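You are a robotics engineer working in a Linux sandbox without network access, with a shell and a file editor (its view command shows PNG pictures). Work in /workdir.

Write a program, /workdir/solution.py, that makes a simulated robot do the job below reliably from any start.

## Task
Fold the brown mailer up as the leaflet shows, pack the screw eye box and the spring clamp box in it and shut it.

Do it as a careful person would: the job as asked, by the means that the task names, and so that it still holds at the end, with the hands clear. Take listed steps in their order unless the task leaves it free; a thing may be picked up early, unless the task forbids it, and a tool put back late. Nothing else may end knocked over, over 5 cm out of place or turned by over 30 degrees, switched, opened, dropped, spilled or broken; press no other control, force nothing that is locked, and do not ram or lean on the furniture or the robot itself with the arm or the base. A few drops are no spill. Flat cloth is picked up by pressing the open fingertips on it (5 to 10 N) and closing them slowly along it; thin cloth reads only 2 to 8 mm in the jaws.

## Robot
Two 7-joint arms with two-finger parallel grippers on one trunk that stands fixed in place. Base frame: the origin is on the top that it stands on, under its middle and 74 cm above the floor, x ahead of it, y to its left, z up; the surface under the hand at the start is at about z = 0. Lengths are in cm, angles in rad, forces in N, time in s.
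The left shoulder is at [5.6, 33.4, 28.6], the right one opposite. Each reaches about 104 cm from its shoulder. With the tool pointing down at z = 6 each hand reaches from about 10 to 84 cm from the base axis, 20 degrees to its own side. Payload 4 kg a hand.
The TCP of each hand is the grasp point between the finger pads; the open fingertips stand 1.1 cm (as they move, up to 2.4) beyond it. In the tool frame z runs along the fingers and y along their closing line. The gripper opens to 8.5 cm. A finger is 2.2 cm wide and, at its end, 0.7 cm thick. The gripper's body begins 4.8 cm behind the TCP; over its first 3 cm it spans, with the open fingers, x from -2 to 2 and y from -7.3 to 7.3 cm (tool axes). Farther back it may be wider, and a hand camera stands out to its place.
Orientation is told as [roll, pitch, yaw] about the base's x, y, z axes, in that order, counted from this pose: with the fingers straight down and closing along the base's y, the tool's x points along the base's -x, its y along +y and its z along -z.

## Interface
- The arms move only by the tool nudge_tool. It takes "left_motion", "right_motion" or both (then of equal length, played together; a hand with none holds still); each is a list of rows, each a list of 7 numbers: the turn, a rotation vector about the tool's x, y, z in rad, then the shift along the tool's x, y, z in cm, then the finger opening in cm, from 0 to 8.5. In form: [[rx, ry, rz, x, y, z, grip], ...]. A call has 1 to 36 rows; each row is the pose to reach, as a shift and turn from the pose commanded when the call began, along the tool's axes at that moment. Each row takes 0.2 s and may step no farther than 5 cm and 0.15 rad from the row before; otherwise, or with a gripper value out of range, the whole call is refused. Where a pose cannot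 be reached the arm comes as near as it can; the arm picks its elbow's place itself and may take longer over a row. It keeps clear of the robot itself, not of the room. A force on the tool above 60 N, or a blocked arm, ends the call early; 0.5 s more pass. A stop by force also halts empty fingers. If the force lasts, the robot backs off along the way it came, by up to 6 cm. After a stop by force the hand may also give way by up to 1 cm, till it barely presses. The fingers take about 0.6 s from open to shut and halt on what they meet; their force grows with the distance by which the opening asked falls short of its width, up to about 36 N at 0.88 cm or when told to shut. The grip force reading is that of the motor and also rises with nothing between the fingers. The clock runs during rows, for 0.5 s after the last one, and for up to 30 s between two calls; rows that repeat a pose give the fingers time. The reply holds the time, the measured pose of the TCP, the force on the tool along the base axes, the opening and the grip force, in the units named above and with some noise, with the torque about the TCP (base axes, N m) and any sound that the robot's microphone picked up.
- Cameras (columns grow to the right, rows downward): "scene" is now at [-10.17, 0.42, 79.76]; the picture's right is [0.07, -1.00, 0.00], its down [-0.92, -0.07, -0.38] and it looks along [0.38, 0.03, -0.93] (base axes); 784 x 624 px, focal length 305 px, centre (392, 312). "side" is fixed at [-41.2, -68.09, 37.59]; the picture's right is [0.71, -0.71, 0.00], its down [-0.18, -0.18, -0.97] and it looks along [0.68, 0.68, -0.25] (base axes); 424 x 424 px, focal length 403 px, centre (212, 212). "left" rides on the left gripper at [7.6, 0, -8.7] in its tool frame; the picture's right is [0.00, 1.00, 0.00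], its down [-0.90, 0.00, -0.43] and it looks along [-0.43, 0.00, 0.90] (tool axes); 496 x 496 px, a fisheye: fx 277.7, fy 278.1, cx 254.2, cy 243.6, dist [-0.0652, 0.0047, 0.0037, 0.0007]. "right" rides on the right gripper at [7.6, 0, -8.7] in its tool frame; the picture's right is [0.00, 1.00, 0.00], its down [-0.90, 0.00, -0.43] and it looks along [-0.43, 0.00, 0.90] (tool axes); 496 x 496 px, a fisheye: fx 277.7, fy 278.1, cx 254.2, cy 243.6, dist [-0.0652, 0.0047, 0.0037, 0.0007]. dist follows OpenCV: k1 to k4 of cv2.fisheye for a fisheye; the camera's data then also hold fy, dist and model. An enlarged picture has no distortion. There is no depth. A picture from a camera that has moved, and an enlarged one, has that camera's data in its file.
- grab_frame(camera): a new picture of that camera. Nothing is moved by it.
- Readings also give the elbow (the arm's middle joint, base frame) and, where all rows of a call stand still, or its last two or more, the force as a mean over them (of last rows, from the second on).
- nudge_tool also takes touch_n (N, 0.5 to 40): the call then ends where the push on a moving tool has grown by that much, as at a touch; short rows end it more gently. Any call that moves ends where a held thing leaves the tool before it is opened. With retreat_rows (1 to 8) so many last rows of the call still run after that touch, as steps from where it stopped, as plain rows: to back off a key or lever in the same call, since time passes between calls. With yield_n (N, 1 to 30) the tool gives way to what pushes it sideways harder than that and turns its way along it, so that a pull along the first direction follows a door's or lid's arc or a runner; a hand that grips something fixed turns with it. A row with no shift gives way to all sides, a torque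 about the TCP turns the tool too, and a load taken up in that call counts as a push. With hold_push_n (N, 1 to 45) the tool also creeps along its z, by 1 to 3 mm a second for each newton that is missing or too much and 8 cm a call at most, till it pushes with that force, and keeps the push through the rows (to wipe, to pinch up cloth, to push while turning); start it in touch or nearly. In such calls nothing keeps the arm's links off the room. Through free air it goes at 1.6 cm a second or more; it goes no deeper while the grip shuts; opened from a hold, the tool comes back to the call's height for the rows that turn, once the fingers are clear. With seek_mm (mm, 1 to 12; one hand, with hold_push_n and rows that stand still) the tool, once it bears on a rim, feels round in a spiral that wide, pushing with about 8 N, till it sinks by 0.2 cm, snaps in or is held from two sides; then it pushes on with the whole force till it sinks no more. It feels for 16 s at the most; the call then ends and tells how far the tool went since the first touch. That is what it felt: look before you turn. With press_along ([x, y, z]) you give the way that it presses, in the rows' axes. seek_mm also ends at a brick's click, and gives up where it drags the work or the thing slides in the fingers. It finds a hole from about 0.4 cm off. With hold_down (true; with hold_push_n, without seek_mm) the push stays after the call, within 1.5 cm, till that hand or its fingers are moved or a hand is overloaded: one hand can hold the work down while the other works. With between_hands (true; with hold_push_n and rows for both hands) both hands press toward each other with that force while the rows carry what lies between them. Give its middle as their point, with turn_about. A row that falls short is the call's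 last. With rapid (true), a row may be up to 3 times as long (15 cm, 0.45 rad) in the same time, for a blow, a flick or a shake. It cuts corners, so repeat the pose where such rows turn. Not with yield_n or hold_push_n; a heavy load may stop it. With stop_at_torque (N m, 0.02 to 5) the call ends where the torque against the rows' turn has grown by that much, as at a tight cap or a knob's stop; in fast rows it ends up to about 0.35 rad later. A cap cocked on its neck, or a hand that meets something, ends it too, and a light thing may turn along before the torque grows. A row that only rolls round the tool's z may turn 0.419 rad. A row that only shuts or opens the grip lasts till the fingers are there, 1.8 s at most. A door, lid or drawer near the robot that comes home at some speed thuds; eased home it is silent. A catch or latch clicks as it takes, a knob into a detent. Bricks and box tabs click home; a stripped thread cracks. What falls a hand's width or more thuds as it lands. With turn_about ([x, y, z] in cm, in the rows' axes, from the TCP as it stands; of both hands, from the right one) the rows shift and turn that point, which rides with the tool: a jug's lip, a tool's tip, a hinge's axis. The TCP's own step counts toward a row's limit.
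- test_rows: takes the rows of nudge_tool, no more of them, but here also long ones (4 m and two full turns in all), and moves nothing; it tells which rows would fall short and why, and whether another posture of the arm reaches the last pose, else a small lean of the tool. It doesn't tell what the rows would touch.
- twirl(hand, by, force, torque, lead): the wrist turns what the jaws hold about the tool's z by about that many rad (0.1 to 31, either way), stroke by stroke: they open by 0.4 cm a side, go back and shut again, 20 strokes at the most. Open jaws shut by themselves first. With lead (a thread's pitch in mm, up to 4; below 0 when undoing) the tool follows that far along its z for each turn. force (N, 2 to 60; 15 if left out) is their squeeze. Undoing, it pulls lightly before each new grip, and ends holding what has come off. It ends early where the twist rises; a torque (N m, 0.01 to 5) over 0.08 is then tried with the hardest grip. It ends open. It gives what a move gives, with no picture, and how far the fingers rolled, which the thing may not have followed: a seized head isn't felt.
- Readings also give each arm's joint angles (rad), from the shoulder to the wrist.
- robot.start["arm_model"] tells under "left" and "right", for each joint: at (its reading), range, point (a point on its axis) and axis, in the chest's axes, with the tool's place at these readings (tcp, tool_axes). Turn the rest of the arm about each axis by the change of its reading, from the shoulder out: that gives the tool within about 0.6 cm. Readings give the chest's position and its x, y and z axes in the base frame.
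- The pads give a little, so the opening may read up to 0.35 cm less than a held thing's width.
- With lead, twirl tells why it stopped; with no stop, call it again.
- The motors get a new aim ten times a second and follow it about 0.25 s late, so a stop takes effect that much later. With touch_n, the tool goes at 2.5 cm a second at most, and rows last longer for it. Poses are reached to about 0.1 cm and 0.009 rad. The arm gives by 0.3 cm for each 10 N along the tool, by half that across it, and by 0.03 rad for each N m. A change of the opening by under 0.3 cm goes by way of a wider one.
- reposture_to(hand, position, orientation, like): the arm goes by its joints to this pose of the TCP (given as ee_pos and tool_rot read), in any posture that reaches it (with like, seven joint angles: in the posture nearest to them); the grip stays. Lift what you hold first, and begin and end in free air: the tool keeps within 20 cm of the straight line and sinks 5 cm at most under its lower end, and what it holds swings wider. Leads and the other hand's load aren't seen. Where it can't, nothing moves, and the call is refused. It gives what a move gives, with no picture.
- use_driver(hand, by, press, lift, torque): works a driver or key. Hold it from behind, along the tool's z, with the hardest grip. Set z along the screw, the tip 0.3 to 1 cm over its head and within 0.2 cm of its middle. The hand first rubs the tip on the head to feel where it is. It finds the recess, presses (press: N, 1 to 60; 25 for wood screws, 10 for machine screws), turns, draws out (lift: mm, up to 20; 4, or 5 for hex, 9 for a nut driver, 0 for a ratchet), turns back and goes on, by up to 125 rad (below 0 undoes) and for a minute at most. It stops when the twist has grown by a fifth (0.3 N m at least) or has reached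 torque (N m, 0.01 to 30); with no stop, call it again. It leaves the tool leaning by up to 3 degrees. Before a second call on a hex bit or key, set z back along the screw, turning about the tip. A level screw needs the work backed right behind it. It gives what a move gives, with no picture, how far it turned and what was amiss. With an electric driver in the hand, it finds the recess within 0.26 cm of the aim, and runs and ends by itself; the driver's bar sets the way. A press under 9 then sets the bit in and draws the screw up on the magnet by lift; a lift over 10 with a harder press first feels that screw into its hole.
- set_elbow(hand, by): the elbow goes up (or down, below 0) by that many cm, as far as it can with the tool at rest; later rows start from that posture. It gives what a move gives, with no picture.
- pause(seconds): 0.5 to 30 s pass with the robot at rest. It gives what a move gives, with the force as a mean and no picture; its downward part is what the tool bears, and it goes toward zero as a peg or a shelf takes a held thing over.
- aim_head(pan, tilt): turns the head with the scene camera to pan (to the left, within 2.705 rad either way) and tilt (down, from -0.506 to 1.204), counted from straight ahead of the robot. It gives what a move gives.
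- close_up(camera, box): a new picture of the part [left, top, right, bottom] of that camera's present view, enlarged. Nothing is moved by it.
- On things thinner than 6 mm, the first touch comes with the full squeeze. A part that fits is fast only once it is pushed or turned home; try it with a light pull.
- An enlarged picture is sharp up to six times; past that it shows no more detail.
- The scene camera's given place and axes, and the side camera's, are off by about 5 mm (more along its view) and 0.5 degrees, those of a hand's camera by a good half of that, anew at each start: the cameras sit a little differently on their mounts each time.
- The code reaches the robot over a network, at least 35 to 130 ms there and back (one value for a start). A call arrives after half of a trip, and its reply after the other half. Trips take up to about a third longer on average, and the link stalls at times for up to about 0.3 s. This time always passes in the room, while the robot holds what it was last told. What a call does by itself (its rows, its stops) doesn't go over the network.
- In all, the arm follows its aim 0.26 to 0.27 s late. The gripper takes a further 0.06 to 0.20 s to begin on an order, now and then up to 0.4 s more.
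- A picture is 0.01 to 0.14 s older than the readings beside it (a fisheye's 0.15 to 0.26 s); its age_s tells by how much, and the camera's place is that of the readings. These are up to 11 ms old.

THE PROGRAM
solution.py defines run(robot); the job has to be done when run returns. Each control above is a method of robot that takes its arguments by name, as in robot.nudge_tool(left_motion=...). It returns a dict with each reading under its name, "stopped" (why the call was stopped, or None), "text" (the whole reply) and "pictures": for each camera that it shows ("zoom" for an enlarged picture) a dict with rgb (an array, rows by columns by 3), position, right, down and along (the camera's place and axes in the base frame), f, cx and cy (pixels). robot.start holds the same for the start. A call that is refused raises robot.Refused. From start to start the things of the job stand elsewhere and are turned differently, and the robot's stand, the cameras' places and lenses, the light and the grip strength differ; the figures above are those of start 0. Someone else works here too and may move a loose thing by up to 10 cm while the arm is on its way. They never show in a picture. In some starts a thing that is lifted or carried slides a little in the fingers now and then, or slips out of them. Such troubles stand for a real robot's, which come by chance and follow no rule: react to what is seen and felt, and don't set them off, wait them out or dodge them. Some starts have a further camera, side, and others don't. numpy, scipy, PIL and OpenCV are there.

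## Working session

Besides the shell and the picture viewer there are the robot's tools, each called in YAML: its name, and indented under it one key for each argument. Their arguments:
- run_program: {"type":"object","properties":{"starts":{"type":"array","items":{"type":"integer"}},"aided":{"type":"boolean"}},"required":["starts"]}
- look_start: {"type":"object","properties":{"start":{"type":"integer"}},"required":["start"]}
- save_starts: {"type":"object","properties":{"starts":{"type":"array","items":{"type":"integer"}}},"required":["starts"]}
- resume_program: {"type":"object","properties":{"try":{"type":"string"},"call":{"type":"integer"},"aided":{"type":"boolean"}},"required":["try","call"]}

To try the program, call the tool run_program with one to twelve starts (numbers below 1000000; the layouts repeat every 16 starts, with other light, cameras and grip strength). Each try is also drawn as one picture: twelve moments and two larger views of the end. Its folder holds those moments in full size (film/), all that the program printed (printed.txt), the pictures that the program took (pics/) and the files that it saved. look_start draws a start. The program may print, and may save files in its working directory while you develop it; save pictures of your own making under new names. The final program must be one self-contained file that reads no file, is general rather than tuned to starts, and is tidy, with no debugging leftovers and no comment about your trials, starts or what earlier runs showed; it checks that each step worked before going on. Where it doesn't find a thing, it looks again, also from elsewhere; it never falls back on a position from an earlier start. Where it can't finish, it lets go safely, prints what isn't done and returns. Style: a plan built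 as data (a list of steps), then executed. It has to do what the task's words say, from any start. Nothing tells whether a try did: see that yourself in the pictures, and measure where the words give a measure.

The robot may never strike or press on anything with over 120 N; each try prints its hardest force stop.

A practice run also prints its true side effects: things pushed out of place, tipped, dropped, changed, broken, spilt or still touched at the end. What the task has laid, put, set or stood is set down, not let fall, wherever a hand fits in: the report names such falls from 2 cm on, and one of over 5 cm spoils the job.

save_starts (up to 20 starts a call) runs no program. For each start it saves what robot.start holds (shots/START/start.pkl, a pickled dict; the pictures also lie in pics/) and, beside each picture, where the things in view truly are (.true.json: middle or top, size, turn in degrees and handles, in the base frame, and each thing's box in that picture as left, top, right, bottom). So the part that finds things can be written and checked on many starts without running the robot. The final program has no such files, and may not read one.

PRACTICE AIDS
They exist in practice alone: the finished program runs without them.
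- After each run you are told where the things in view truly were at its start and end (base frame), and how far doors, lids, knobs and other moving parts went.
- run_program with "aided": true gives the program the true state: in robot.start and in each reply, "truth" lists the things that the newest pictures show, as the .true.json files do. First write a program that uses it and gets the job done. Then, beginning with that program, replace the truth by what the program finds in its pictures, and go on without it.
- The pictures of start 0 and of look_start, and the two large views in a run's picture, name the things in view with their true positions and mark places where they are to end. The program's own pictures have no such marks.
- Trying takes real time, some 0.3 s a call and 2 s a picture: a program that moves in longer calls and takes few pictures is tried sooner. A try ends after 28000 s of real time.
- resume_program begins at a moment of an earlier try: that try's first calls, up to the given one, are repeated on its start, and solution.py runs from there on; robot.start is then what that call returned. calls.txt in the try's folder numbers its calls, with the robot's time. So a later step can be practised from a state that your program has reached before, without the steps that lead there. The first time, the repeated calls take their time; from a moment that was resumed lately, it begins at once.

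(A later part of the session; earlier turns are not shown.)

run_program:
  starts: [92,93,94,95,96,97,98,99,100,101]
  aided: true

```text
start 92: the program ran to its end; ended at 799 s after 460 calls; force stops 0; side effects: none; picture: runs/072_start92/film.png
truly, at the start (base frame, cm): brown mailer middle [21.4, 1.7, 0.2], turned 92.0 degrees; screw eye box middle [17.0, 37.5, 1.0], turned 147.0 degrees; brown mailer inside top [21.0, 1.7, 0.3], turned 92.0 degrees; spring clamp box middle [28.3, -35.4, 0.9], turned 3.0 degrees; leaflet middle [49.4, 1.3, 13.3], turned -96.0 degrees; brown mailer right front ear middle [28.9, 13.4, 0.2], turned to -0.0 degrees (shut 90.0, open 0.0); brown mailer left front ear middle [29.9, -9.3, 0.2], turned to -0.0 degrees (shut 90.0, open 0.0); brown mailer right inner wall middle [20.6, 19.9, 0.2], turned to 0.0 degrees (shut 90.0, open 0.0); brown mailer right wall top middle [20.8, 16.9, 0.2], turned to 0.0 degrees (shut 90.0, open 0.0); brown mailer right outer wall middle [20.9, 13.8, 0.2], turned to -0.0 degrees (shut 90.0, open 0.0); brown mailer left inner wall middle [22.2, -16.5, 0.2], turned to 0.0 degrees (shut 90.0, open 0.0); brown mailer left wall top middle [22.0, -13.5, 0.2], turned to 0.0 degrees (shut 90.0, open 0.0); brown mailer front wall middle [29.5, 2.1, 0.2], turned to 0.0 degrees (shut 90.0, open 0.0); brown mailer left outer wall middle [21.9, -10.4, 0.2], turned to -0.0 degrees (shut 90.0, open 0.0); brown mailer left back ear middle [13.9, -10.0, 0.2], turned to 0.0 degrees (shut 90.0, open 0.0); brown mailer right back ear middle [12.9, 12.7, 0.2], turned to 0.0 degrees (shut 90.0, open 0.0)
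truly, at the end (base frame, cm): brown mailer middle [21.5, 3.6, 0.2], turned 97.0 degrees; screw eye box middle [21.6, 0.1, 1.3], turned -176.0 degrees; brown mailer inside top [21.1, 3.5, 0.3], turned 97.0 degrees; spring clamp box middle [20.5, 6.5, 1.2], turned 6.0 degrees; brown mailer left wall top middle [22.7, -5.4, 5.7], turned to 81.9 degrees (shut 90.0, open 0.0); brown mailer left lid wing middle [22.5, -4.6, 3.4], turned to 88.8 degrees (shut 90.0, open 0.0); brown mailer left inner wall middle [22.6, -5.0, 3.0], turned to 97.3 degrees (shut 90.0, open 0.0); brown mailer left outer wall middle [22.7, -5.7, 2.9], turned to 89.5 degrees (shut 90.0, open 0.0); brown mailer left back ear middle [19.7, -5.7, 2.7], turned to 89.5 degrees (shut 90.0, open 0.0); brown mailer left front ear middle [25.7, -5.0, 2.8], turned to 89.5 degrees (shut 90.0, open 0.0); brown mailer lid middle [21.5, 3.6, 5.4], turned to 91.1 degrees (shut 90.0, open 0.0); brown mailer back wall middle [16.2, 2.9, 2.9], turned to 91.4 degrees (shut 90.0, open 0.0); brown mailer front wall middle [26.9, 4.3, 2.9], turned to 89.0 degrees (shut 90.0, open 0.0); brown mailer right wall top middle [20.4, 12.5, 5.7], turned to 82.7 degrees (shut 90.0, open 0.0); brown mailer tuck flap middle [26.6, 4.2, 2.8], turned to 88.4 degrees (shut 90.0, open 0.0); brown mailer right front ear middle [23.4, 12.9, 2.8], turned to 89.5 degrees (shut 90.0, open 0.0)
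truly, parts that move: brown mailer right front ear turns from 90 (shut) to 0 (open) degrees: -0 at the start, -29.6 to 160.7 on the way, 89.5 at the end; brown mailer left front ear turns from 90 (shut) to 0 (open) degrees: -0 at the start, -29.6 to 161.6 on the way, 89.5 at the end; brown mailer right inner wall turns from 90 (shut) to 0 (open) degrees: 0 at the start, 0 to 104.1 on the way, 96.5 at the end; brown mailer right wall top turns from 90 (shut) to 0 (open) degrees: 0 at the start, -0.3 to 82.8 on the way, 82.7 at the end; brown mailer right outer wall turns from 90 (shut) to 0 (open) degrees: -0 at the start, -0 to 90.4 on the way, 89.5 at the end; brown mailer left inner wall turns from 90 (shut) to 0 (open) degrees: 0 at the start, -0.1 to 108.7 on the way, 97.3 at the end; brown mailer left wall top turns from 90 (shut) to 0 (open) degrees: 0 at the start, 0 to 81.9 on the way, 81.9 at the end; brown mailer front wall turns from 90 (shut) to 0 (open) degrees: 0 at the start, 0 to 149.4 on the way, 89 at the end
The mailer is packed and shut.

start 93: the program ran to its end; ended at 630 s after 370 calls; force stops 0; side effects: none; picture: runs/072_start93/film.png
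truly, at the start (base frame, cm): brown mailer middle [22.2, -9.1, 0.2], turned 70.0 degrees; screw eye box middle [22.8, -44.3, 1.0], turned -162.0 degrees; brown mailer inside top [21.8, -9.0, 0.3], turned 70.0 degrees; spring clamp box middle [9.5, 19.3, 0.9], turned 79.0 degrees; brown mailer right front ear middle [33.7, -1.3, 0.2], turned to -0.0 degrees (shut 90.0, open 0.0); brown mailer front wall middle [29.8, -11.9, 0.2], turned to 0.0 degrees (shut 90.0, open 0.0); brown mailer right inner wall middle [28.5, 8.0, 0.2], turned to 0.0 degrees (shut 90.0, open 0.0); brown mailer right wall top middle [27.5, 5.1, 0.2], turned to 0.0 degrees (shut 90.0, open 0.0); brown mailer right outer wall middle [26.4, 2.2, 0.2], turned to -0.0 degrees (shut 90.0, open 0.0); brown mailer left front ear middle [25.7, -22.5, 0.2], turned to -0.0 degrees (shut 90.0, open 0.0); brown mailer left inner wall middle [15.8, -26.2, 0.2], turned to 0.0 degrees (shut 90.0, open 0.0)
truly, at the end (base frame, cm): brown mailer middle [26.0, -3.5, 0.2], turned 87.0 degrees; screw eye box middle [25.4, -7.2, 1.3], turned 176.0 degrees; brown mailer inside top [25.6, -3.4, 0.3], turned 87.0 degrees; spring clamp box middle [25.4, -0.5, 1.2], turned -5.0 degrees; brown mailer right wall top middle [26.4, 5.5, 5.7], turned to 82.4 degrees (shut 90.0, open 0.0); brown mailer right lid wing middle [26.3, 4.8, 3.4], turned to 88.8 degrees (shut 90.0, open 0.0); brown mailer left wall top middle [25.5, -12.5, 5.7], turned to 81.0 degrees (shut 90.0, open 0.0); brown mailer right outer wall middle [26.4, 5.9, 2.9], turned to 89.5 degrees (shut 90.0, open 0.0); brown mailer right inner wall middle [26.4, 5.2, 3.0], turned to 96.8 degrees (shut 90.0, open 0.0); brown mailer right back ear middle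 [23.4, 5.7, 2.7], turned to 89.5 degrees (shut 90.0, open 0.0); brown mailer right front ear middle [29.5, 5.4, 2.8], turned to 89.5 degrees (shut 90.0, open 0.0); brown mailer left front ear middle [28.6, -12.6, 2.8], turned to 89.5 degrees (shut 90.0, open 0.0); brown mailer lid middle [25.9, -3.5, 5.4], turned to 91.1 degrees (shut 90.0, open 0.0); brown mailer left lid wing middle [25.5, -11.7, 3.4], turned to 88.9 degrees (shut 90.0, open 0.0); brown mailer left inner wall middle [25.6, -12.1, 3.1], turned to 98.2 degrees (shut 90.0, open 0.0); brown mailer left outer wall middle [25.5, -12.8, 2.9], turned to 89.6 degrees (shut 90.0, open 0.0)
truly, parts that move: brown mailer right front ear turns from 90 (shut) to 0 (open) degrees: -0 at the start, -32.8 to 159.2 on the way, 89.5 at the end; brown mailer front wall turns from 90 (shut) to 0 (open) degrees: 0 at the start, 0 to 150.5 on the way, 89 at the end; brown mailer right inner wall turns from 90 (shut) to 0 (open) degrees: 0 at the start, 0 to 109.5 on the way, 96.8 at the end; brown mailer right wall top turns from 90 (shut) to 0 (open) degrees: 0 at the start, -0.2 to 90.2 on the way, 82.4 at the end; brown mailer right outer wall turns from 90 (shut) to 0 (open) degrees: -0 at the start, -0.1 to 90.5 on the way, 89.5 at the end; brown mailer left front ear turns from 90 (shut) to 0 (open) degrees: -0 at the start, -32.8 to 160.2 on the way, 89.5 at the end; brown mailer left inner wall turns from 90 (shut) to 0 (open) degrees: 0 at the start, 0 to 101 on the way, 98.2 at the end; brown mailer left wall top turns from 90 (shut) to 0 (open) degrees: 0 at the start, 0 to 81.2 on the way, 81 at the end
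The mailer is packed and shut.

start 94: the program ran to its end; ended at 708 s after 432 calls; force stops 0; side effects: none; picture: runs/072_start94/film.png
truly, at the start (base frame, cm): brown mailer middle [19.6, -5.9, 0.2], turned 108.0 degrees; screw eye box middle [28.7, -35.0, 1.0], turned 116.0 degrees; brown mailer inside top [19.2, -6.0, 0.3], turned 108.0 degrees; spring clamp box middle [18.8, 28.5, 0.9], turned -30.0 degrees; brown mailer left inner wall middle [25.2, -23.2, 0.2], turned to 0.0 degrees (shut 90.0, open 0.0); brown mailer left front ear middle [30.7, -14.2, 0.2], turned to -0.0 degrees (shut 90.0, open 0.0); brown mailer left wall top middle [24.3, -20.3, 0.2], turned to 0.0 degrees (shut 90.0, open 0.0); brown mailer left outer wall middle [23.3, -17.4, 0.2], turned to -0.0 degrees (shut 90.0, open 0.0); brown mailer left back ear middle [15.5, -19.2, 0.2], turned to 0.0 degrees (shut 90.0, open 0.0); brown mailer front wall middle [27.3, -3.4, 0.2], turned to 0.0 degrees (shut 90.0, open 0.0); brown mailer right front ear middle [23.6, 7.4, 0.2], turned to -0.0 degrees (shut 90.0, open 0.0)
truly, at the end (base frame, cm): brown mailer middle [25.2, -4.0, 0.2], turned 82.0 degrees; screw eye box middle [24.4, -7.7, 1.3], turned 166.0 degrees; brown mailer inside top [24.8, -3.9, 0.3], turned 82.0 degrees; spring clamp box middle [25.1, -1.1, 1.2], turned -9.0 degrees; brown mailer right wall top middle [26.5, 4.9, 5.7], turned to 82.3 degrees (shut 90.0, open 0.0); brown mailer left wall top middle [23.9, -12.9, 5.7], turned to 84.3 degrees (shut 90.0, open 0.0); brown mailer right lid wing middle [26.3, 4.2, 3.4], turned to 88.8 degrees (shut 90.0, open 0.0); brown mailer right outer wall middle [26.5, 5.3, 2.9], turned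 to 89.5 degrees (shut 90.0, open 0.0); brown mailer right back ear middle [23.5, 5.4, 2.7], turned to 89.5 degrees (shut 90.0, open 0.0); brown mailer right inner wall middle [26.4, 4.6, 3.0], turned to 96.9 degrees (shut 90.0, open 0.0); brown mailer left front ear middle [26.9, -13.3, 2.8], turned to 89.5 degrees (shut 90.0, open 0.0); brown mailer left lid wing middle [23.9, -12.1, 3.4], turned to 88.8 degrees (shut 90.0, open 0.0); brown mailer left outer wall middle [23.8, -13.2, 2.9], turned to 89.5 degrees (shut 90.0, open 0.0); brown mailer left inner wall middle [23.9, -12.5, 3.0], turned to 94.9 degrees (shut 90.0, open 0.0); brown mailer right front ear middle [29.5, 4.5, 2.8], turned to 89.5 degrees (shut 90.0, open 0.0); brown mailer lid middle [25.1, -4.0, 5.4], turned to 91.1 degrees (shut 90.0, open 0.0)
truly, parts that move: brown mailer left inner wall turns from 90 (shut) to 0 (open) degrees: 0 at the start, 0 to 102.3 on the way, 94.9 at the end; brown mailer left front ear turns from 90 (shut) to 0 (open) degrees: -0 at the start, -31.6 to 161.1 on the way, 89.5 at the end; brown mailer left wall top turns from 90 (shut) to 0 (open) degrees: 0 at the start, 0 to 84.3 on the way, 84.3 at the end; brown mailer left outer wall turns from 90 (shut) to 0 (open) degrees: -0 at the start, -0 to 90.5 on the way, 89.5 at the end; brown mailer left back ear turns from 90 (shut) to 0 (open) degrees: 0 at the start, -66.5 to 155.1 on the way, 89.5 at the end; brown mailer front wall turns from 90 (shut) to 0 (open) degrees: 0 at the start, 0 to 150.1 on the way, 89 at the end; brown mailer right front ear turns from 90 (shut) to 0 (open) degrees: -0 at the start, -31.6 to 160 on the way, 89.5 at the end; brown mailer left lid wing turns from 90 (shut) to 0 (open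) degrees: 0 at the start, -0.1 to 90.1 on the way, 88.8 at the end
The mailer is packed and shut.

start 95: the program ran to its end; ended at 828 s after 476 calls; force stops 0; side effects: none; picture: runs/072_start95/film.png
truly, at the start (base frame, cm): brown mailer middle [19.5, 4.0, 0.2], turned 46.0 degrees; screw eye box middle [19.5, 37.4, 1.0], turned 152.0 degrees; brown mailer inside top [19.2, 4.3, 0.3], turned 46.0 degrees; spring clamp box middle [18.6, -34.1, 0.9], turned 35.0 degrees; leaflet middle [45.3, -4.7, 13.3], turned -95.0 degrees; brown mailer front wall middle [25.3, -1.7, 0.2], turned to 0.0 degrees (shut 90.0, open 0.0); brown mailer right front ear middle [33.2, 6.5, 0.2], turned to -0.0 degrees (shut 90.0, open 0.0); brown mailer right inner wall middle [32.3, 17.0, 0.2], turned to 0.0 degrees (shut 90.0, open 0.0); brown mailer left front ear middle [17.3, -9.7, 0.2], turned to -0.0 degrees (shut 90.0, open 0.0); brown mailer right wall top middle [30.2, 14.9, 0.2], turned to 0.0 degrees (shut 90.0, open 0.0); brown mailer right outer wall middle [28.0, 12.7, 0.2], turned to -0.0 degrees (shut 90.0, open 0.0); brown mailer right back ear middle [21.7, 17.7, 0.2], turned to 0.0 degrees (shut 90.0, open 0.0); brown mailer left outer wall middle [11.1, -4.6, 0.2], turned to -0.0 degrees (shut 90.0, open 0.0)
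truly, at the end (base frame, cm): brown mailer middle [18.8, -2.0, 0.2], turned 83.0 degrees; screw eye box middle [17.8, -5.3, 1.3], turned 173.0 degrees; brown mailer inside top [18.4, -2.0, 0.3], turned 83.0 degrees; spring clamp box middle [18.6, 1.2, 1.2], turned -8.0 degrees; brown mailer right wall top middle [19.9, 6.9, 5.7], turned to 82.8 degrees (shut 90.0, open 0.0); brown mailer right lid wing middle [19.7, 6.1, 3.4], turned to 88.8 degrees (shut 90.0, open 0.0); brown mailer right inner wall middle [19.8, 6.5, 3.0], turned to 96.4 degrees (shut 90.0, open 0.0); brown mailer right outer wall middle [19.9, 7.2, 2.9], turned to 89.5 degrees (shut 90.0, open 0.0); brown mailer left wall top middle [17.7, -11.0, 5.7], turned to 84.6 degrees (shut 90.0, open 0.0); brown mailer right front ear middle [22.9, 6.5, 2.8], turned to 89.5 degrees (shut 90.0, open 0.0); brown mailer right back ear middle [16.9, 7.3, 2.7], turned to 89.5 degrees (shut 90.0, open 0.0); brown mailer lid middle [18.7, -2.0, 5.4], turned to 91.1 degrees (shut 90.0, open 0.0); brown mailer left front ear middle [20.7, -11.4, 2.8], turned to 89.5 degrees (shut 90.0, open 0.0); leaflet middle [45.3, -4.7, 13.3], turned -95.0 degrees; brown mailer left lid wing middle [17.7, -10.2, 3.4], turned to 88.8 degrees (shut 90.0, open 0.0); brown mailer left inner wall middle [17.7, -10.6, 3.0], turned to 94.7 degrees (shut 90.0, open 0.0)
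truly, parts that move: brown mailer front wall turns from 90 (shut) to 0 (open) degrees: 0 at the start, 0 to 150.3 on the way, 89 at the end; brown mailer right front ear turns from 90 (shut) to 0 (open) degrees: -0 at the start, -32.2 to 159.3 on the way, 89.5 at the end; brown mailer right inner wall turns from 90 (shut) to 0 (open) degrees: 0 at the start, 0 to 104 on the way, 96.4 at the end; brown mailer left front ear turns from 90 (shut) to 0 (open) degrees: -0 at the start, -32.2 to 160.9 on the way, 89.5 at the end; brown mailer right wall top turns from 90 (shut) to 0 (open) degrees: 0 at the start, 0 to 82.8 on the way, 82.8 at the end; brown mailer right outer wall turns from 90 (shut) to 0 (open) degrees: -0 at the start, -0 to 90.4 on the way, 89.5 at the end; brown mailer right back ear turns from 90 (shut) to 0 (open) degrees: 0 at the start, -67.8 to 156.2 on the way, 89.5 at the end; brown mailer left outer wall turns from 90 (shut) to 0 (open) degrees: -0 at the start, -0 to 90.4 on the way, 89.5 at the end
The mailer is packed and shut.

start 96: the program ran to its end; ended at 1031 s after 629 calls; force stops 1, the hardest at 60 N; side effects: parcel front is still touched; picture: runs/072_start96/film.png
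truly, at the start (base frame, cm): brown mailer middle [13.2, 4.9, 0.2], turned -89.0 degrees; screw eye box middle [29.3, 31.7, 1.0], turned 101.0 degrees; brown mailer inside top [13.6, 4.9, 0.3], turned -89.0 degrees; spring clamp box middle [29.7, -36.1, 0.9], turned -130.0 degrees; leaflet middle [51.7, 7.4, 13.3], turned -88.0 degrees; brown mailer left lid wing middle [29.3, 15.3, 0.2], turned to 0.0 degrees (shut 90.0, open 0.0); brown mailer tuck flap middle [36.9, 5.3, 0.2], turned to -0.0 degrees (shut 90.0, open 0.0); brown mailer lid middle [29.3, 5.1, 0.2], turned to -0.0 degrees (shut 90.0, open 0.0); brown mailer right lid wing middle [29.6, -5.1, 0.2], turned to 0.0 degrees (shut 90.0, open 0.0); brown mailer left back ear middle [21.0, 16.4, 0.2], turned to 0.0 degrees (shut 90.0, open 0.0); brown mailer right back ear middle [21.4, -6.3, 0.2], turned to 0.0 degrees (shut 90.0, open 0.0); brown mailer back wall middle [21.3, 5.0, 0.2], turned to -0.0 degrees (shut 90.0, open 0.0); brown mailer left outer wall middle [13.0, 17.0, 0.2], turned to -0.0 degrees (shut 90.0, open 0.0); brown mailer left wall top middle [12.9, 20.1, 0.2], turned to 0.0 degrees (shut 90.0, open 0.0); brown mailer left inner wall middle [12.9, 23.1, 0.2], turned to 0.0 degrees (shut 90.0, open 0.0); brown mailer right outer wall middle [13.4, -7.2, 0.2], turned to -0.0 degrees (shut 90.0, open 0.0)
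truly, at the end (base frame, cm): brown mailer middle [30.6, -25.7, 0.2], turned 83.0 degrees; screw eye box middle [29.6, -29.6, 1.3], turned 171.0 degrees; brown mailer inside top [30.2, -25.6, 0.3], turned 83.0 degrees; spring clamp box middle [30.4, -22.8, 1.2], turned 172.0 degrees; brown mailer right front ear middle [34.7, -17.1, 2.8], turned to 89.5 degrees (shut 90.0, open 0.0); brown mailer front wall middle [36.0, -26.3, 2.9], turned to 89.7 degrees (shut 90.0, open 0.0); brown mailer right wall top middle [31.6, -16.7, 5.7], turned to 80.0 degrees (shut 90.0, open 0.0); brown mailer right inner wall middle [31.6, -17.1, 3.1], turned to 99.1 degrees (shut 90.0, open 0.0); brown mailer right outer wall middle [31.7, -16.4, 2.9], turned to 89.5 degrees (shut 90.0, open 0.0); brown mailer tuck flap middle [21.5, -24.6, 17.4], turned to -48.6 degrees (shut 90.0, open 0.0); brown mailer left lid wing middle [22.9, -35.1, 10.9], turned to 0.9 degrees (shut 90.0, open 0.0); brown mailer right back ear middle [28.3, -16.3, 3.0], turned to 89.4 degrees (shut 90.0, open 0.0); brown mailer lid middle [24.0, -24.9, 10.8], turned to 0.5 degrees (shut 90.0, open 0.0); brown mailer right lid wing middle [26.7, -15.9, 11.1], turned to 58.0 degrees (shut 90.0, open 0.0); brown mailer back wall middle [24.9, -25.0, 2.9], turned to 83.1 degrees (shut 90.0, open 0.0); brown mailer left front ear middle [32.6, -35.0, 2.8], turned to 89.5 degrees (shut 90.0, open 0.0)
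truly, parts that move: brown mailer left lid wing turns from 90 (shut) to 0 (open) degrees: 0 at the start, 0 to 2.9 on the way, 0.9 at the end; brown mailer tuck flap turns from 90 (shut) to 0 (open) degrees: -0 at the start, -70.1 to 0.4 on the way, -48.6 at the end; brown mailer lid turns from 90 (shut) to 0 (open) degrees: -0 at the start, -7.5 to 27.1 on the way, 0.5 at the end; brown mailer right lid wing turns from 90 (shut) to 0 (open) degrees: 0 at the start, -0.4 to 76.8 on the way, 58 at the end; brown mailer left back ear turns from 90 (shut) to 0 (open) degrees: 0 at the start, -71.5 to 160.1 on the way, 89.7 at the end; brown mailer right back ear turns from 90 (shut) to 0 (open) degrees: 0 at the start, -71.5 to 162.2 on the way, 89.4 at the end; brown mailer back wall turns from 90 (shut) to 0 (open) degrees: -0 at the start, -0 to 127.6 on the way, 83.1 at the end; brown mailer left outer wall turns from 90 (shut) to 0 (open) degrees: -0 at the start, -0.1 to 90.5 on the way, 89.5 at the end
A setback: the mailer is not between the fingers.
A setback: an arm stopped short (stopped in row 3 (left hand): the force on the tool passed its limit at 60 N (the readings are from after the stop); the commanded pose is now the measured one).
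A setback: the flap is not between the fingers.
A setback: the flap is not between the fingers.
A setback: the flap is not between the fingers.
A setback: the flap is not between the fingers.

start 97: the program ran to its end; ended at 584 s after 349 calls; force stops 0; side effects: none; picture: runs/072_start97/film.png
truly, at the start (base frame, cm): brown mailer middle [22.4, -18.3, 0.2], turned 121.0 degrees; screw eye box middle [19.0, -56.7, 1.0], turned 118.0 degrees; brown mailer inside top [22.1, -18.5, 0.3], turned 121.0 degrees; spring clamp box middle [17.7, 12.7, 0.9], turned -158.0 degrees; brown mailer front wall middle [29.4, -14.1, 0.2], turned to 0.0 degrees (shut 90.0, open 0.0); brown mailer left front ear middle [35.2, -23.8, 0.2], turned to -0.0 degrees (shut 90.0, open 0.0); brown mailer right front ear middle [23.3, -4.4, 0.2], turned to -0.0 degrees (shut 90.0, open 0.0)
truly, at the end (base frame, cm): brown mailer middle [30.8, -8.1, 0.2], turned 76.0 degrees; screw eye box middle [29.4, -11.7, 1.3], turned 166.0 degrees; brown mailer inside top [30.4, -8.0, 0.3], turned 76.0 degrees; spring clamp box middle [31.0, -5.0, 1.2], turned 163.0 degrees; brown mailer left wall top middle [28.7, -16.8, 5.7], turned to 81.5 degrees (shut 90.0, open 0.0); brown mailer left front ear middle [31.8, -17.6, 2.9], turned to 89.4 degrees (shut 90.0, open 0.0); brown mailer left lid wing middle [28.8, -16.1, 3.4], turned to 88.8 degrees (shut 90.0, open 0.0); brown mailer left outer wall middle [28.6, -17.2, 2.9], turned to 89.5 degrees (shut 90.0, open 0.0); brown mailer left inner wall middle [28.8, -16.5, 3.1], turned to 97.6 degrees (shut 90.0, open 0.0); brown mailer right wall top middle [33.0, 0.7, 5.7], turned to 82.2 degrees (shut 90.0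, open 0.0); brown mailer left back ear middle [25.8, -16.1, 2.7], turned to 89.5 degrees (shut 90.0, open 0.0); brown mailer lid middle [30.8, -8.1, 5.4], turned to 91.1 degrees (shut 90.0, open 0.0); brown mailer right back ear middle [30.1, 1.4, 2.7], turned to 89.5 degrees (shut 90.0, open 0.0); brown mailer right lid wing middle [32.8, -0.1, 3.4], turned to 88.8 degrees (shut 90.0, open 0.0); brown mailer right outer wall middle [33.1, 1.0, 2.9], turned to 89.5 degrees (shut 90.0, open 0.0); brown mailer right inner wall middle [32.9, 0.3, 3.0], turned to 97.0 degrees (shut 90.0, open 0.0)
truly, parts that move: brown mailer front wall turns from 90 (shut) to 0 (open) degrees: 0 at the start, 0 to 149.7 on the way, 86.7 at the end; brown mailer left front ear turns from 90 (shut) to 0 (open) degrees: -0 at the start, -30.2 to 158.9 on the way, 89.4 at the end; brown mailer right front ear turns from 90 (shut) to 0 (open) degrees: -0 at the start, -30.2 to 160.1 on the way, 89.4 at the end; brown mailer left inner wall turns from 90 (shut) to 0 (open) degrees: 0 at the start, -0.1 to 104.1 on the way, 97.6 at the end; brown mailer left wall top turns from 90 (shut) to 0 (open) degrees: 0 at the start, -0.1 to 81.7 on the way, 81.5 at the end; brown mailer left outer wall turns from 90 (shut) to 0 (open) degrees: -0 at the start, -0 to 90.4 on the way, 89.5 at the end; brown mailer left back ear turns from 90 (shut) to 0 (open) degrees: 0 at the start, -69.2 to 155.3 on the way, 89.5 at the end; brown mailer left lid wing turns from 90 (shut) to 0 (open) degrees: 0 at the start, 0 to 90.7 on the way, 88.8 at the end
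A setback: the fingers did not get round the screw eye box.
The mailer is packed and shut.

start 98: the program ran to its end; ended at 641 s after 368 calls; force stops 0; side effects: none; picture: runs/072_start98/film.png
truly, at the start (base frame, cm): brown mailer middle [24.8, -12.2, 0.2], turned 114.0 degrees; screw eye box middle [19.1, -37.0, 1.0], turned 74.0 degrees; brown mailer inside top [24.4, -12.4, 0.3], turned 114.0 degrees; spring clamp box middle [21.8, 23.3, 0.9], turned 58.0 degrees; brown mailer front wall middle [32.2, -8.9, 0.2], turned to 0.0 degrees (shut 90.0, open 0.0); brown mailer left front ear middle [36.7, -19.3, 0.2], turned to -0.0 degrees (shut 90.0, open 0.0); brown mailer right front ear middle [27.4, 1.4, 0.2], turned to -0.0 degrees (shut 90.0, open 0.0); brown mailer left inner wall middle [32.2, -28.8, 0.2], turned to 0.0 degrees (shut 90.0, open 0.0); brown mailer left outer wall middle [29.7, -23.2, 0.2], turned to -0.0 degrees (shut 90.0, open 0.0); brown mailer right outer wall middle [19.8, -1.2, 0.2], turned to -0.0 degrees (shut 90.0, open 0.0); brown mailer left wall top middle [31.0, -26.1, 0.2], turned to 0.0 degrees (shut 90.0, open 0.0)
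truly, at the end (base frame, cm): brown mailer middle [28.5, -6.1, 0.2], turned 79.0 degrees; screw eye box middle [27.4, -9.5, 1.3], turned -13.0 degrees; brown mailer inside top [28.1, -6.0, 0.3], turned 79.0 degrees; spring clamp box middle [28.8, -2.9, 1.2], turned -11.0 degrees; brown mailer left wall top middle [26.8, -14.9, 5.7], turned to 83.4 degrees (shut 90.0, open 0.0); brown mailer right wall top middle [30.2, 2.8, 5.7], turned to 82.5 degrees (shut 90.0, open 0.0); brown mailer left front ear middle [29.8, -15.5, 2.9], turned to 89.5 degrees (shut 90.0, open 0.0); brown mailer left lid wing middle [26.9, -14.1, 3.4], turned to 88.8 degrees (shut 90.0, open 0.0); brown mailer left outer wall middle [26.7, -15.2, 2.9], turned to 89.5 degrees (shut 90.0, open 0.0); brown mailer left inner wall middle [26.8, -14.5, 3.0], turned to 95.8 degrees (shut 90.0, open 0.0); brown mailer right back ear middle [27.3, 3.4, 2.7], turned to 89.5 degrees (shut 90.0, open 0.0); brown mailer right lid wing middle [30.0, 2.0, 3.4], turned to 88.8 degrees (shut 90.0, open 0.0); brown mailer right outer wall middle [30.3, 3.1, 2.9], turned to 89.5 degrees (shut 90.0, open 0.0); brown mailer right inner wall middle [30.1, 2.4, 3.0], turned to 96.7 degrees (shut 90.0, open 0.0); brown mailer left back ear middle [23.8, -14.3, 2.7], turned to 89.5 degrees (shut 90.0, open 0.0); brown mailer lid middle [28.5, -6.1, 5.4], turned to 91.1 degrees (shut 90.0, open 0.0)
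truly, parts that move: brown mailer front wall turns from 90 (shut) to 0 (open) degrees: 0 at the start, 0 to 148.4 on the way, 87.9 at the end; brown mailer left front ear turns from 90 (shut) to 0 (open) degrees: -0 at the start, -27.1 to 161.2 on the way, 89.5 at the end; brown mailer right front ear turns from 90 (shut) to 0 (open) degrees: -0 at the start, -27.1 to 158.5 on the way, 89.5 at the end; brown mailer left inner wall turns from 90 (shut) to 0 (open) degrees: 0 at the start, 0 to 109.9 on the way, 95.8 at the end; brown mailer left outer wall turns from 90 (shut) to 0 (open) degrees: -0 at the start, -0 to 90.4 on the way, 89.5 at the end; brown mailer right outer wall turns from 90 (shut) to 0 (open) degrees: -0 at the start, -0 to 90.5 on the way, 89.5 at the end; brown mailer left wall top turns from 90 (shut) to 0 (open) degrees: 0 at the start, 0 to 84.3 on the way, 83.4 at the end; brown mailer left back ear turns from 90 (shut) to 0 (open) degrees: 0 at the start, -69.2 to 153.8 on the way, 89.5 at the end
The mailer is packed and shut.

start 99: the program ran to its end; ended at 674 s after 417 calls; force stops 0; side effects: none; picture: runs/072_start99/film.png
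truly, at the start (base frame, cm): brown mailer middle [27.8, 42.7, 0.2], turned -123.0 degrees; screw eye box middle [60.3, 56.1, 1.0], turned 28.0 degrees; brown mailer inside top [28.2, 42.5, 0.3], turned -123.0 degrees; spring clamp box middle [12.6, 10.2, 0.9], turned 116.0 degrees; brown mailer left inner wall middle [37.9, 57.9, 0.2], turned to 0.0 degrees (shut 90.0, open 0.0); brown mailer left back ear middle [40.8, 47.8, 0.2], turned to 0.0 degrees (shut 90.0, open 0.0); brown mailer left wall top middle [36.2, 55.4, 0.2], turned to 0.0 degrees (shut 90.0, open 0.0); brown mailer left lid wing middle [47.0, 42.3, 0.2], turned to 0.0 degrees (shut 90.0, open 0.0); brown mailer left outer wall middle [34.5, 52.8, 0.2], turned to -0.0 degrees (shut 90.0, open 0.0); brown mailer left front ear middle [27.4, 56.6, 0.2], turned to -0.0 degrees (shut 90.0, open 0.0); brown mailer back wall middle [34.6, 38.2, 0.2], turned to -0.0 degrees (shut 90.0, open 0.0); brown mailer lid middle [41.3, 33.8, 0.2], turned to -0.0 degrees (shut 90.0, open 0.0); brown mailer tuck flap middle [47.6, 29.6, 0.2], turned to -0.0 degrees (shut 90.0, open 0.0); brown mailer front wall middle [21.0, 47.2, 0.2], turned to 0.0 degrees (shut 90.0, open 0.0); brown mailer right lid wing middle [35.7, 25.3, 0.2], turned to 0.0 degrees (shut 90.0, open 0.0); leaflet middle [63.2, 21.3, 13.3], turned -126.0 degrees
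truly, at the end (base frame, cm): brown mailer middle [31.2, 26.4, 0.2], turned 89.0 degrees; screw eye box middle [30.8, 23.2, 1.3], turned -1.0 degrees; brown mailer inside top [30.8, 26.4, 0.3], turned 89.0 degrees; spring clamp box middle [31.0, 29.5, 1.2], turned -1.0 degrees; brown mailer left wall top middle [31.1, 17.4, 5.7], turned to 80.5 degrees (shut 90.0, open 0.0); brown mailer left lid wing middle [31.1, 18.1, 3.4], turned to 88.9 degrees (shut 90.0, open 0.0); brown mailer left inner wall middle [31.1, 17.7, 3.1], turned to 98.7 degrees (shut 90.0, open 0.0); brown mailer left outer wall middle [31.1, 17.0, 2.9], turned to 89.6 degrees (shut 90.0, open 0.0); brown mailer left front ear middle [34.2, 17.3, 2.8], turned to 89.5 degrees (shut 90.0, open 0.0); brown mailer left back ear middle [28.1, 17.4, 2.7], turned to 89.5 degrees (shut 90.0, open 0.0); brown mailer lid middle [31.2, 26.4, 5.4], turned to 91.1 degrees (shut 90.0, open 0.0); brown mailer right wall top middle [31.4, 35.4, 5.7], turned to 80.9 degrees (shut 90.0, open 0.0); brown mailer right front ear middle [34.5, 35.3, 2.8], turned to 89.5 degrees (shut 90.0, open 0.0); brown mailer front wall middle [36.7, 26.3, 2.9], turned to 89.0 degrees (shut 90.0, open 0.0); brown mailer tuck flap middle [36.4, 26.3, 2.8], turned to 88.4 degrees (shut 90.0, open 0.0); brown mailer right lid wing middle [31.4, 34.6, 3.4], turned to 88.9 degrees (shut 90.0, open 0.0)
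truly, parts that move: brown mailer left inner wall turns from 90 (shut) to 0 (open) degrees: 0 at the start, 0 to 104.2 on the way, 98.7 at the end; brown mailer left back ear turns from 90 (shut) to 0 (open) degrees: 0 at the start, -68.2 to 154.6 on the way, 89.5 at the end; brown mailer left wall top turns from 90 (shut) to 0 (open) degrees: 0 at the start, -0.2 to 81.9 on the way, 80.5 at the end; brown mailer left lid wing turns from 90 (shut) to 0 (open) degrees: 0 at the start, -0.3 to 89.8 on the way, 88.9 at the end; brown mailer left outer wall turns from 90 (shut) to 0 (open) degrees: -0 at the start, -0 to 90.4 on the way, 89.6 at the end; brown mailer left front ear turns from 90 (shut) to 0 (open) degrees: -0 at the start, -33 to 156.7 on the way, 89.5 at the end; brown mailer back wall turns from 90 (shut) to 0 (open) degrees: -0 at the start, -0 to 159.4 on the way, 91.4 at the end; brown mailer lid turns from 90 (shut) to 0 (open) degrees: -0 at the start, -3.3 to 91.1 on the way, 91.1 at the end
A setback: the screw eye box is not between the fingers.
The mailer is packed and shut.

start 100: the program ran to its end; ended at 900 s after 553 calls; force stops 0; side effects: none; picture: runs/072_start100/film.png
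truly, at the start (base frame, cm): brown mailer middle [10.4, 14.2, 0.2], turned -93.0 degrees; screw eye box middle [21.9, 37.4, 1.0], turned -122.0 degrees; brown mailer inside top [10.8, 14.2, 0.3], turned -93.0 degrees; spring clamp box middle [24.9, -23.0, 0.9], turned -160.0 degrees; leaflet middle [45.1, -1.4, 13.3], turned -100.0 degrees; brown mailer right lid wing middle [26.0, 3.1, 0.2], turned to 0.0 degrees (shut 90.0, open 0.0); brown mailer tuck flap middle [34.1, 12.9, 0.2], turned to -0.0 degrees (shut 90.0, open 0.0); brown mailer lid middle [26.5, 13.3, 0.2], turned to -0.0 degrees (shut 90.0, open 0.0); brown mailer right back ear middle [17.8, 2.4, 0.2], turned to 0.0 degrees (shut 90.0, open 0.0); brown mailer back wall middle [18.5, 13.7, 0.2], turned to -0.0 degrees (shut 90.0, open 0.0); brown mailer left lid wing middle [27.2, 23.5, 0.2], turned to 0.0 degrees (shut 90.0, open 0.0); brown mailer right outer wall middle [9.7, 2.1, 0.2], turned to -0.0 degrees (shut 90.0, open 0.0); brown mailer right wall top middle [9.5, -1.0, 0.2], turned to 0.0 degrees (shut 90.0, open 0.0); brown mailer right inner wall middle [9.4, -4.0, 0.2], turned to 0.0 degrees (shut 90.0, open 0.0); brown mailer left back ear middle [19.0, 25.1, 0.2], turned to 0.0 degrees (shut 90.0, open 0.0)
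truly, at the end (base frame, cm): brown mailer middle [17.9, 0.7, 0.2], turned 93.0 degrees; screw eye box middle [17.6, -3.3, 1.3], turned -179.0 degrees; brown mailer inside top [17.5, 0.6, 0.3], turned 93.0 degrees; spring clamp box middle [17.2, 3.5, 1.2], turned 0.0 degrees; brown mailer left wall top middle [18.4, -8.3, 5.7], turned to 81.1 degrees (shut 90.0, open 0.0); brown mailer left lid wing middle [18.3, -7.6, 3.4], turned to 88.8 degrees (shut 90.0, open 0.0); brown mailer left inner wall middle [18.3, -8.0, 3.1], turned to 98.1 degrees (shut 90.0, open 0.0); brown mailer left outer wall middle [18.4, -8.7, 2.9], turned to 89.6 degrees (shut 90.0, open 0.0); brown mailer left back ear middle [15.4, -8.5, 2.7], turned to 89.5 degrees (shut 90.0, open 0.0); brown mailer left front ear middle [21.4, -8.2, 2.8], turned to 89.5 degrees (shut 90.0, open 0.0); brown mailer lid middle [17.9, 0.7, 5.4], turned to 91.1 degrees (shut 90.0, open 0.0); brown mailer right wall top middle [17.5, 9.7, 5.7], turned to 81.0 degrees (shut 90.0, open 0.0); brown mailer back wall middle [12.6, 0.4, 2.9], turned to 91.4 degrees (shut 90.0, open 0.0); brown mailer front wall middle [23.4, 0.9, 2.9], turned to 89.0 degrees (shut 90.0, open 0.0); brown mailer tuck flap middle [23.1, 0.9, 2.8], turned to 88.4 degrees (shut 90.0, open 0.0); leaflet middle [45.1, -1.4, 13.3], turned -100.0 degrees
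truly, parts that move: brown mailer right lid wing turns from 90 (shut) to 0 (open) degrees: 0 at the start, 0 to 91.6 on the way, 88.8 at the end; brown mailer tuck flap turns from 90 (shut) to 0 (open) degrees: -0 at the start, -0 to 110.5 on the way, 88.4 at the end; brown mailer lid turns from 90 (shut) to 0 (open) degrees: -0 at the start, -2.9 to 91.2 on the way, 91.1 at the end; brown mailer right back ear turns from 90 (shut) to 0 (open) degrees: 0 at the start, -68.2 to 158.3 on the way, 89.5 at the end; brown mailer back wall turns from 90 (shut) to 0 (open) degrees: -0 at the start, -0 to 159.4 on the way, 91.4 at the end; brown mailer left lid wing turns from 90 (shut) to 0 (open) degrees: 0 at the start, -0.5 to 88.8 on the way, 88.8 at the end; brown mailer right outer wall turns from 90 (shut) to 0 (open) degrees: -0 at the start, -0 to 90.4 on the way, 89.5 at the end; brown mailer right wall top turns from 90 (shut) to 0 (open) degrees: 0 at the start, 0 to 81.7 on the way, 81 at the end
The mailer is packed and shut.

start 101: the program ran to its end; ended at 702 s after 417 calls; force stops 0; side effects: none; picture: runs/072_start101/film.png
truly, at the start (base frame, cm): brown mailer middle [29.5, 42.6, 0.2], turned 101.0 degrees; screw eye box middle [56.9, 56.9, 1.0], turned 150.0 degrees; brown mailer inside top [29.1, 42.6, 0.3], turned 101.0 degrees; spring clamp box middle [20.2, 17.1, 0.9], turned 122.0 degrees; brown mailer right front ear middle [35.1, 55.3, 0.2], turned to -0.0 degrees (shut 90.0, open 0.0); brown mailer right outer wall middle [27.1, 54.5, 0.2], turned to -0.0 degrees (shut 90.0, open 0.0); brown mailer front wall middle [37.5, 44.2, 0.2], turned to 0.0 degrees (shut 90.0, open 0.0); brown mailer right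 wall top middle [26.5, 57.5, 0.2], turned to 0.0 degrees (shut 90.0, open 0.0); brown mailer right inner wall middle [25.9, 60.5, 0.2], turned to 0.0 degrees (shut 90.0, open 0.0); brown mailer right back ear middle [19.4, 52.2, 0.2], turned to 0.0 degrees (shut 90.0, open 0.0); brown mailer back wall middle [21.5, 41.0, 0.2], turned to -0.0 degrees (shut 90.0, open 0.0); leaflet middle [58.9, 12.9, 13.3], turned -136.0 degrees; brown mailer left front ear middle [39.6, 33.1, 0.2], turned to -0.0 degrees (shut 90.0, open 0.0); brown mailer left outer wall middle [31.8, 30.8, 0.2], turned to -0.0 degrees (shut 90.0, open 0.0); brown mailer right lid wing middle [11.6, 49.5, 0.2], turned to 0.0 degrees (shut 90.0, open 0.0); brown mailer lid middle [13.6, 39.5, 0.2], turned to -0.0 degrees (shut 90.0, open 0.0)
truly, at the end (base frame, cm): brown mailer middle [30.6, 28.7, 0.2], turned 85.0 degrees; screw eye box middle [30.0, 25.1, 1.3], turned 172.0 degrees; brown mailer inside top [30.2, 28.7, 0.3], turned 85.0 degrees; spring clamp box middle [30.4, 31.8, 1.2], turned -5.0 degrees; brown mailer left wall top middle [29.9, 19.7, 5.7], turned to 81.6 degrees (shut 90.0, open 0.0); brown mailer left lid wing middle [29.9, 20.5, 3.4], turned to 88.8 degrees (shut 90.0, open 0.0); brown mailer left front ear middle [32.9, 19.5, 2.8], turned to 89.5 degrees (shut 90.0, open 0.0); brown mailer left outer wall middle [29.8, 19.4, 2.9], turned to 89.5 degrees (shut 90.0, open 0.0); brown mailer left inner wall middle [29.9, 20.1, 3.1], turned to 97.6 degrees (shut 90.0, open 0.0); brown mailer right wall top middle [31.4, 37.7, 5.7], turned to 82.8 degrees (shut 90.0, open 0.0); brown mailer left back ear middle [26.9, 20.0, 2.7], turned to 89.5 degrees (shut 90.0, open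 0.0); brown mailer lid middle [30.6, 28.7, 5.4], turned to 91.1 degrees (shut 90.0, open 0.0); brown mailer right front ear middle [34.5, 37.4, 2.8], turned to 89.5 degrees (shut 90.0, open 0.0); brown mailer right lid wing middle [31.3, 36.9, 3.4], turned to 88.8 degrees (shut 90.0, open 0.0); brown mailer right outer wall middle [31.5, 38.0, 2.9], turned to 89.5 degrees (shut 90.0, open 0.0); brown mailer right inner wall middle [31.4, 37.3, 3.0], turned to 96.4 degrees (shut 90.0, open 0.0)
truly, parts that move: brown mailer right front ear turns from 90 (shut) to 0 (open) degrees: -0 at the start, -32 to 158.7 on the way, 89.5 at the end; brown mailer right outer wall turns from 90 (shut) to 0 (open) degrees: -0 at the start, -0 to 90.4 on the way, 89.5 at the end; brown mailer front wall turns from 90 (shut) to 0 (open) degrees: 0 at the start, 0 to 150.3 on the way, 89 at the end; brown mailer right wall top turns from 90 (shut) to 0 (open) degrees: 0 at the start, 0 to 82.8 on the way, 82.8 at the end; brown mailer right inner wall turns from 90 (shut) to 0 (open) degrees: 0 at the start, 0 to 104.1 on the way, 96.4 at the end; brown mailer right back ear turns from 90 (shut) to 0 (open) degrees: 0 at the start, -64.8 to 154.4 on the way, 89.5 at the end; brown mailer back wall turns from 90 (shut) to 0 (open) degrees: -0 at the start, -0 to 158.4 on the way, 91.4 at the end; brown mailer left front ear turns from 90 (shut) to 0 (open) degrees: -0 at the start, -32 to 158.8 on the way, 89.5 at the end
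The mailer is packed and shut.
```

```bash
cd /workdir && mv old/src_071 old/src_072; ls runs | tail -14 | tr '\n' ' '; ./sm 072; grep -an "TROUBLE" runs/072_start96/log.txt; cat ln
```

```text
070_start88 070_start89 070_start90 070_start91 072_start100 072_start101 072_start92 072_start93 072_start94 072_start95 072_start96 072_start97 072_start98 072_start99 == runs/072_start100
   MOVED 21 leaflet [-15.2 -52.6 -36. ]
   MOVED 21 leaflet [15.2 52.6 36. ]
   MOVED 22 leaflet [-15.2 -52.6 -36. ]
   MOVED 22 leaflet [15.2 52.6 36. ]
   MOVED 23 leaflet [-15.2 -52.6 -36. ]
   MOVED 23 leaflet [15.2 52.6 36. ]
   MOVED 24 leaflet [-15.2 -52.6 -36. ]
   MOVED 24 leaflet [15.2 52.6 36. ]
   MOVED 25 leaflet [-15.2 -52.6 -36. ]
   MOVED 25 leaflet [15.2 52.6 36. ]
   MOVED 26 leaflet [-15.2 -52.6 -36. ]
   MOVED 26 leaflet [15.2 52.6 36. ]
   MOVED 27 leaflet [-15.2 -52.6 -36. ]
   MOVED 27 leaflet [15.2 52.6 36. ]
   MOVED 28 leaflet [-15.2 -52.6 -36. ]
   MOVED 28 leaflet [15.2 52.6 36. ]
   MOVED 29 leaflet [-15.2 -52.6 -36. ]
   MOVED 30 leaflet [15.2 52.6 36. ]
   MOVED 399 leaflet [-15.2 -52.6 -36. ]
   MOVED 400 leaflet [15.2 52.6 36. ]
   MOVED 400 leaflet [-15.2 -52.6 -36. ]
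   MOVED 401 leaflet [15.2 52.6 36. ]
   MOVED 401 leaflet [-15.2 -52.6 -36. ]
   MOVED 402 leaflet [15.2 52.6 36. ]
   MOVED 402 leaflet [-15.2 -52.6 -36. ]
   MOVED 403 leaflet [15.2 52.6 36. ]
   MOVED 404 leaflet [-15.2 -52.6 -36. ]
   MOVED 404 leaflet [15.2 52.6 36. ]
   MOVED 405 leaflet [-15.2 -52.6 -36. ]
   MOVED 405 leaflet [15.2 52.6 36. ]
   MOVED 406 leaflet [-15.2 -52.6 -36. ]
   MOVED 406 leaflet [15.2 52.6 36. ]
END 553 900.2 52 BW=91 FW=89 LBE=90 LFE=90 LIW=98 LLW=89 LOW=90 LWT=81 L=91 RBE=90 RFE=90 RIW=98 RLW=89 ROW=90 RWT=81 TF=88
== runs/072_start101
END 417 702.3 34 BW=91 FW=89 LBE=90 LFE=90 LIW=98 LLW=89 LOW=90 LWT=82 L=91 RBE=90 RFE=90 RIW=96 RLW=89 ROW=90 RWT=83 TF=88
== runs/072_start92
   unseen 0 screw eye box (np.int64(15), 15, 0)
   unseen 3 screw eye box (np.int64(15), 15, 0)
END 460 798.8 38 BW=91 FW=89 LBE=90 LFE=90 LIW=97 LLW=89 LOW=90 LWT=82 L=91 RBE=90 RFE=90 RIW=96 RLW=89 ROW=90 RWT=83 TF=88
== runs/072_start93
END 370 630.2 34 BW=91 FW=89 LBE=90 LFE=90 LIW=98 LLW=89 LOW=90 LWT=81 L=91 RBE=90 RFE=90 RIW=97 RLW=89 ROW=90 RWT=82 TF=88
== runs/072_start94
END 432 707.6 31 BW=91 FW=89 LBE=90 LFE=90 LIW=95 LLW=89 LOW=90 LWT=84 L=91 RBE=90 RFE=90 RIW=97 RLW=89 ROW=90 RWT=82 TF=88
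== runs/072_start95
END 476 828.2 36 BW=91 FW=89 LBE=90 LFE=90 LIW=95 LLW=89 LOW=90 LWT=85 L=91 RBE=90 RFE=90 RIW=96 RLW=89 ROW=90 RWT=83 TF=88
== runs/072_start96
TROUBLE 174 crease both walls feel the mailer is not between the fingers
   ! 245 stopped in row 3 (left hand): the force on the tool passed its limit at 60 N (the readings are from after the stop); the commanded pose is now the measured one
TROUBLE 245 crease both walls move an arm stopped short (stopped in row 3 (left hand): the force on the tool passed its limit at 60 N (the readings are from after the sto
   unseen 252 mailer (np.int64(193), 219, np.float32(0.25875485))
   unseen 255 mailer (np.int64(182), 213, np.float32(0.25940338))
TROUBLE 545 fold the flap feel the flap is not between the fingers
TROUBLE 572 fold the flap feel the flap is not between the fingers
TROUBLE 591 fold the flap feel the flap is not between the fingers
TROUBLE 610 fold the flap feel the flap is not between the fingers
TROUBLE 629 fold the flap feel the flap is not between the fingers
END 629 1030.5 126 BW=83 FW=90 LBE=90 LFE=90 LIW=97 LOW=90 LWT=82 RBE=89 RFE=90 RIW=99 RLW=58 ROW=90 RWT=80 TF=-49
== runs/072_start97
TROUBLE 217 pack the screw eye box go_astride the fingers did not get round the screw eye box
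END 349 584.0 47 BW=91 FW=87 LBE=90 LFE=89 LIW=98 LLW=89 LOW=90 LWT=82 L=91 RBE=90 RFE=89 RIW=97 RLW=89 ROW=90 RWT=82 TF=88
== runs/072_start98
END 368 641.3 37 BW=91 FW=88 LBE=90 LFE=90 LIW=96 LLW=89 LOW=90 LWT=83 L=91 RBE=90 RFE=90 RIW=97 RLW=89 ROW=90 RWT=82 TF=88
== runs/072_start99
TROUBLE 255 pack the screw eye box feel the screw eye box is not between the fingers
END 417 673.8 43 BW=91 FW=89 LBE=90 LFE=90 LIW=99 LLW=89 LOW=90 LWT=80 L=91 RBE=90 RFE=90 RIW=98 RLW=89 ROW=90 RWT=81 TF=88
55:TROUBLE 174 crease both walls feel the mailer is not between the fingers
83:TROUBLE 245 crease both walls move an arm stopped short (stopped in row 3 (left hand): the force on the tool passed its limit at 60 N (the readings are from after the stop); the commanded pose is now the measured one)
259:TROUBLE 545 fold the flap feel the flap is not between the fingers
273:TROUBLE 572 fold the flap feel the flap is not between the fingers
285:TROUBLE 591 fold the flap feel the flap is not between the fingers
297:TROUBLE 610 fold the flap feel the flap is not between the fingers
309:TROUBLE 629 fold the flap feel the flap is not between the fingers
#!/bin/bash
# ./ln RUN START FROM TO : log lines of calls FROM..TO
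awk -v a=$3 -v b=$4 '{if (match($0,/^#[0-9]+/)) n=substr($0,2,RLENGTH-1)+0; if (n>=a && n<=b) print}' runs/$1_start$2/log.txt | grep -v " wait " | sed -E 's/ +/ /g; s/\[ /[/g; s/ \]/]/g; s/\. / /g; s/\.\]/]/g; s/ F\[-?[01] -?[01] -?[01]\]//g; s/ t[0-9]+ / /; s/ move / /; s/ g0.0//g' | cut -c1-${5:-200}
```

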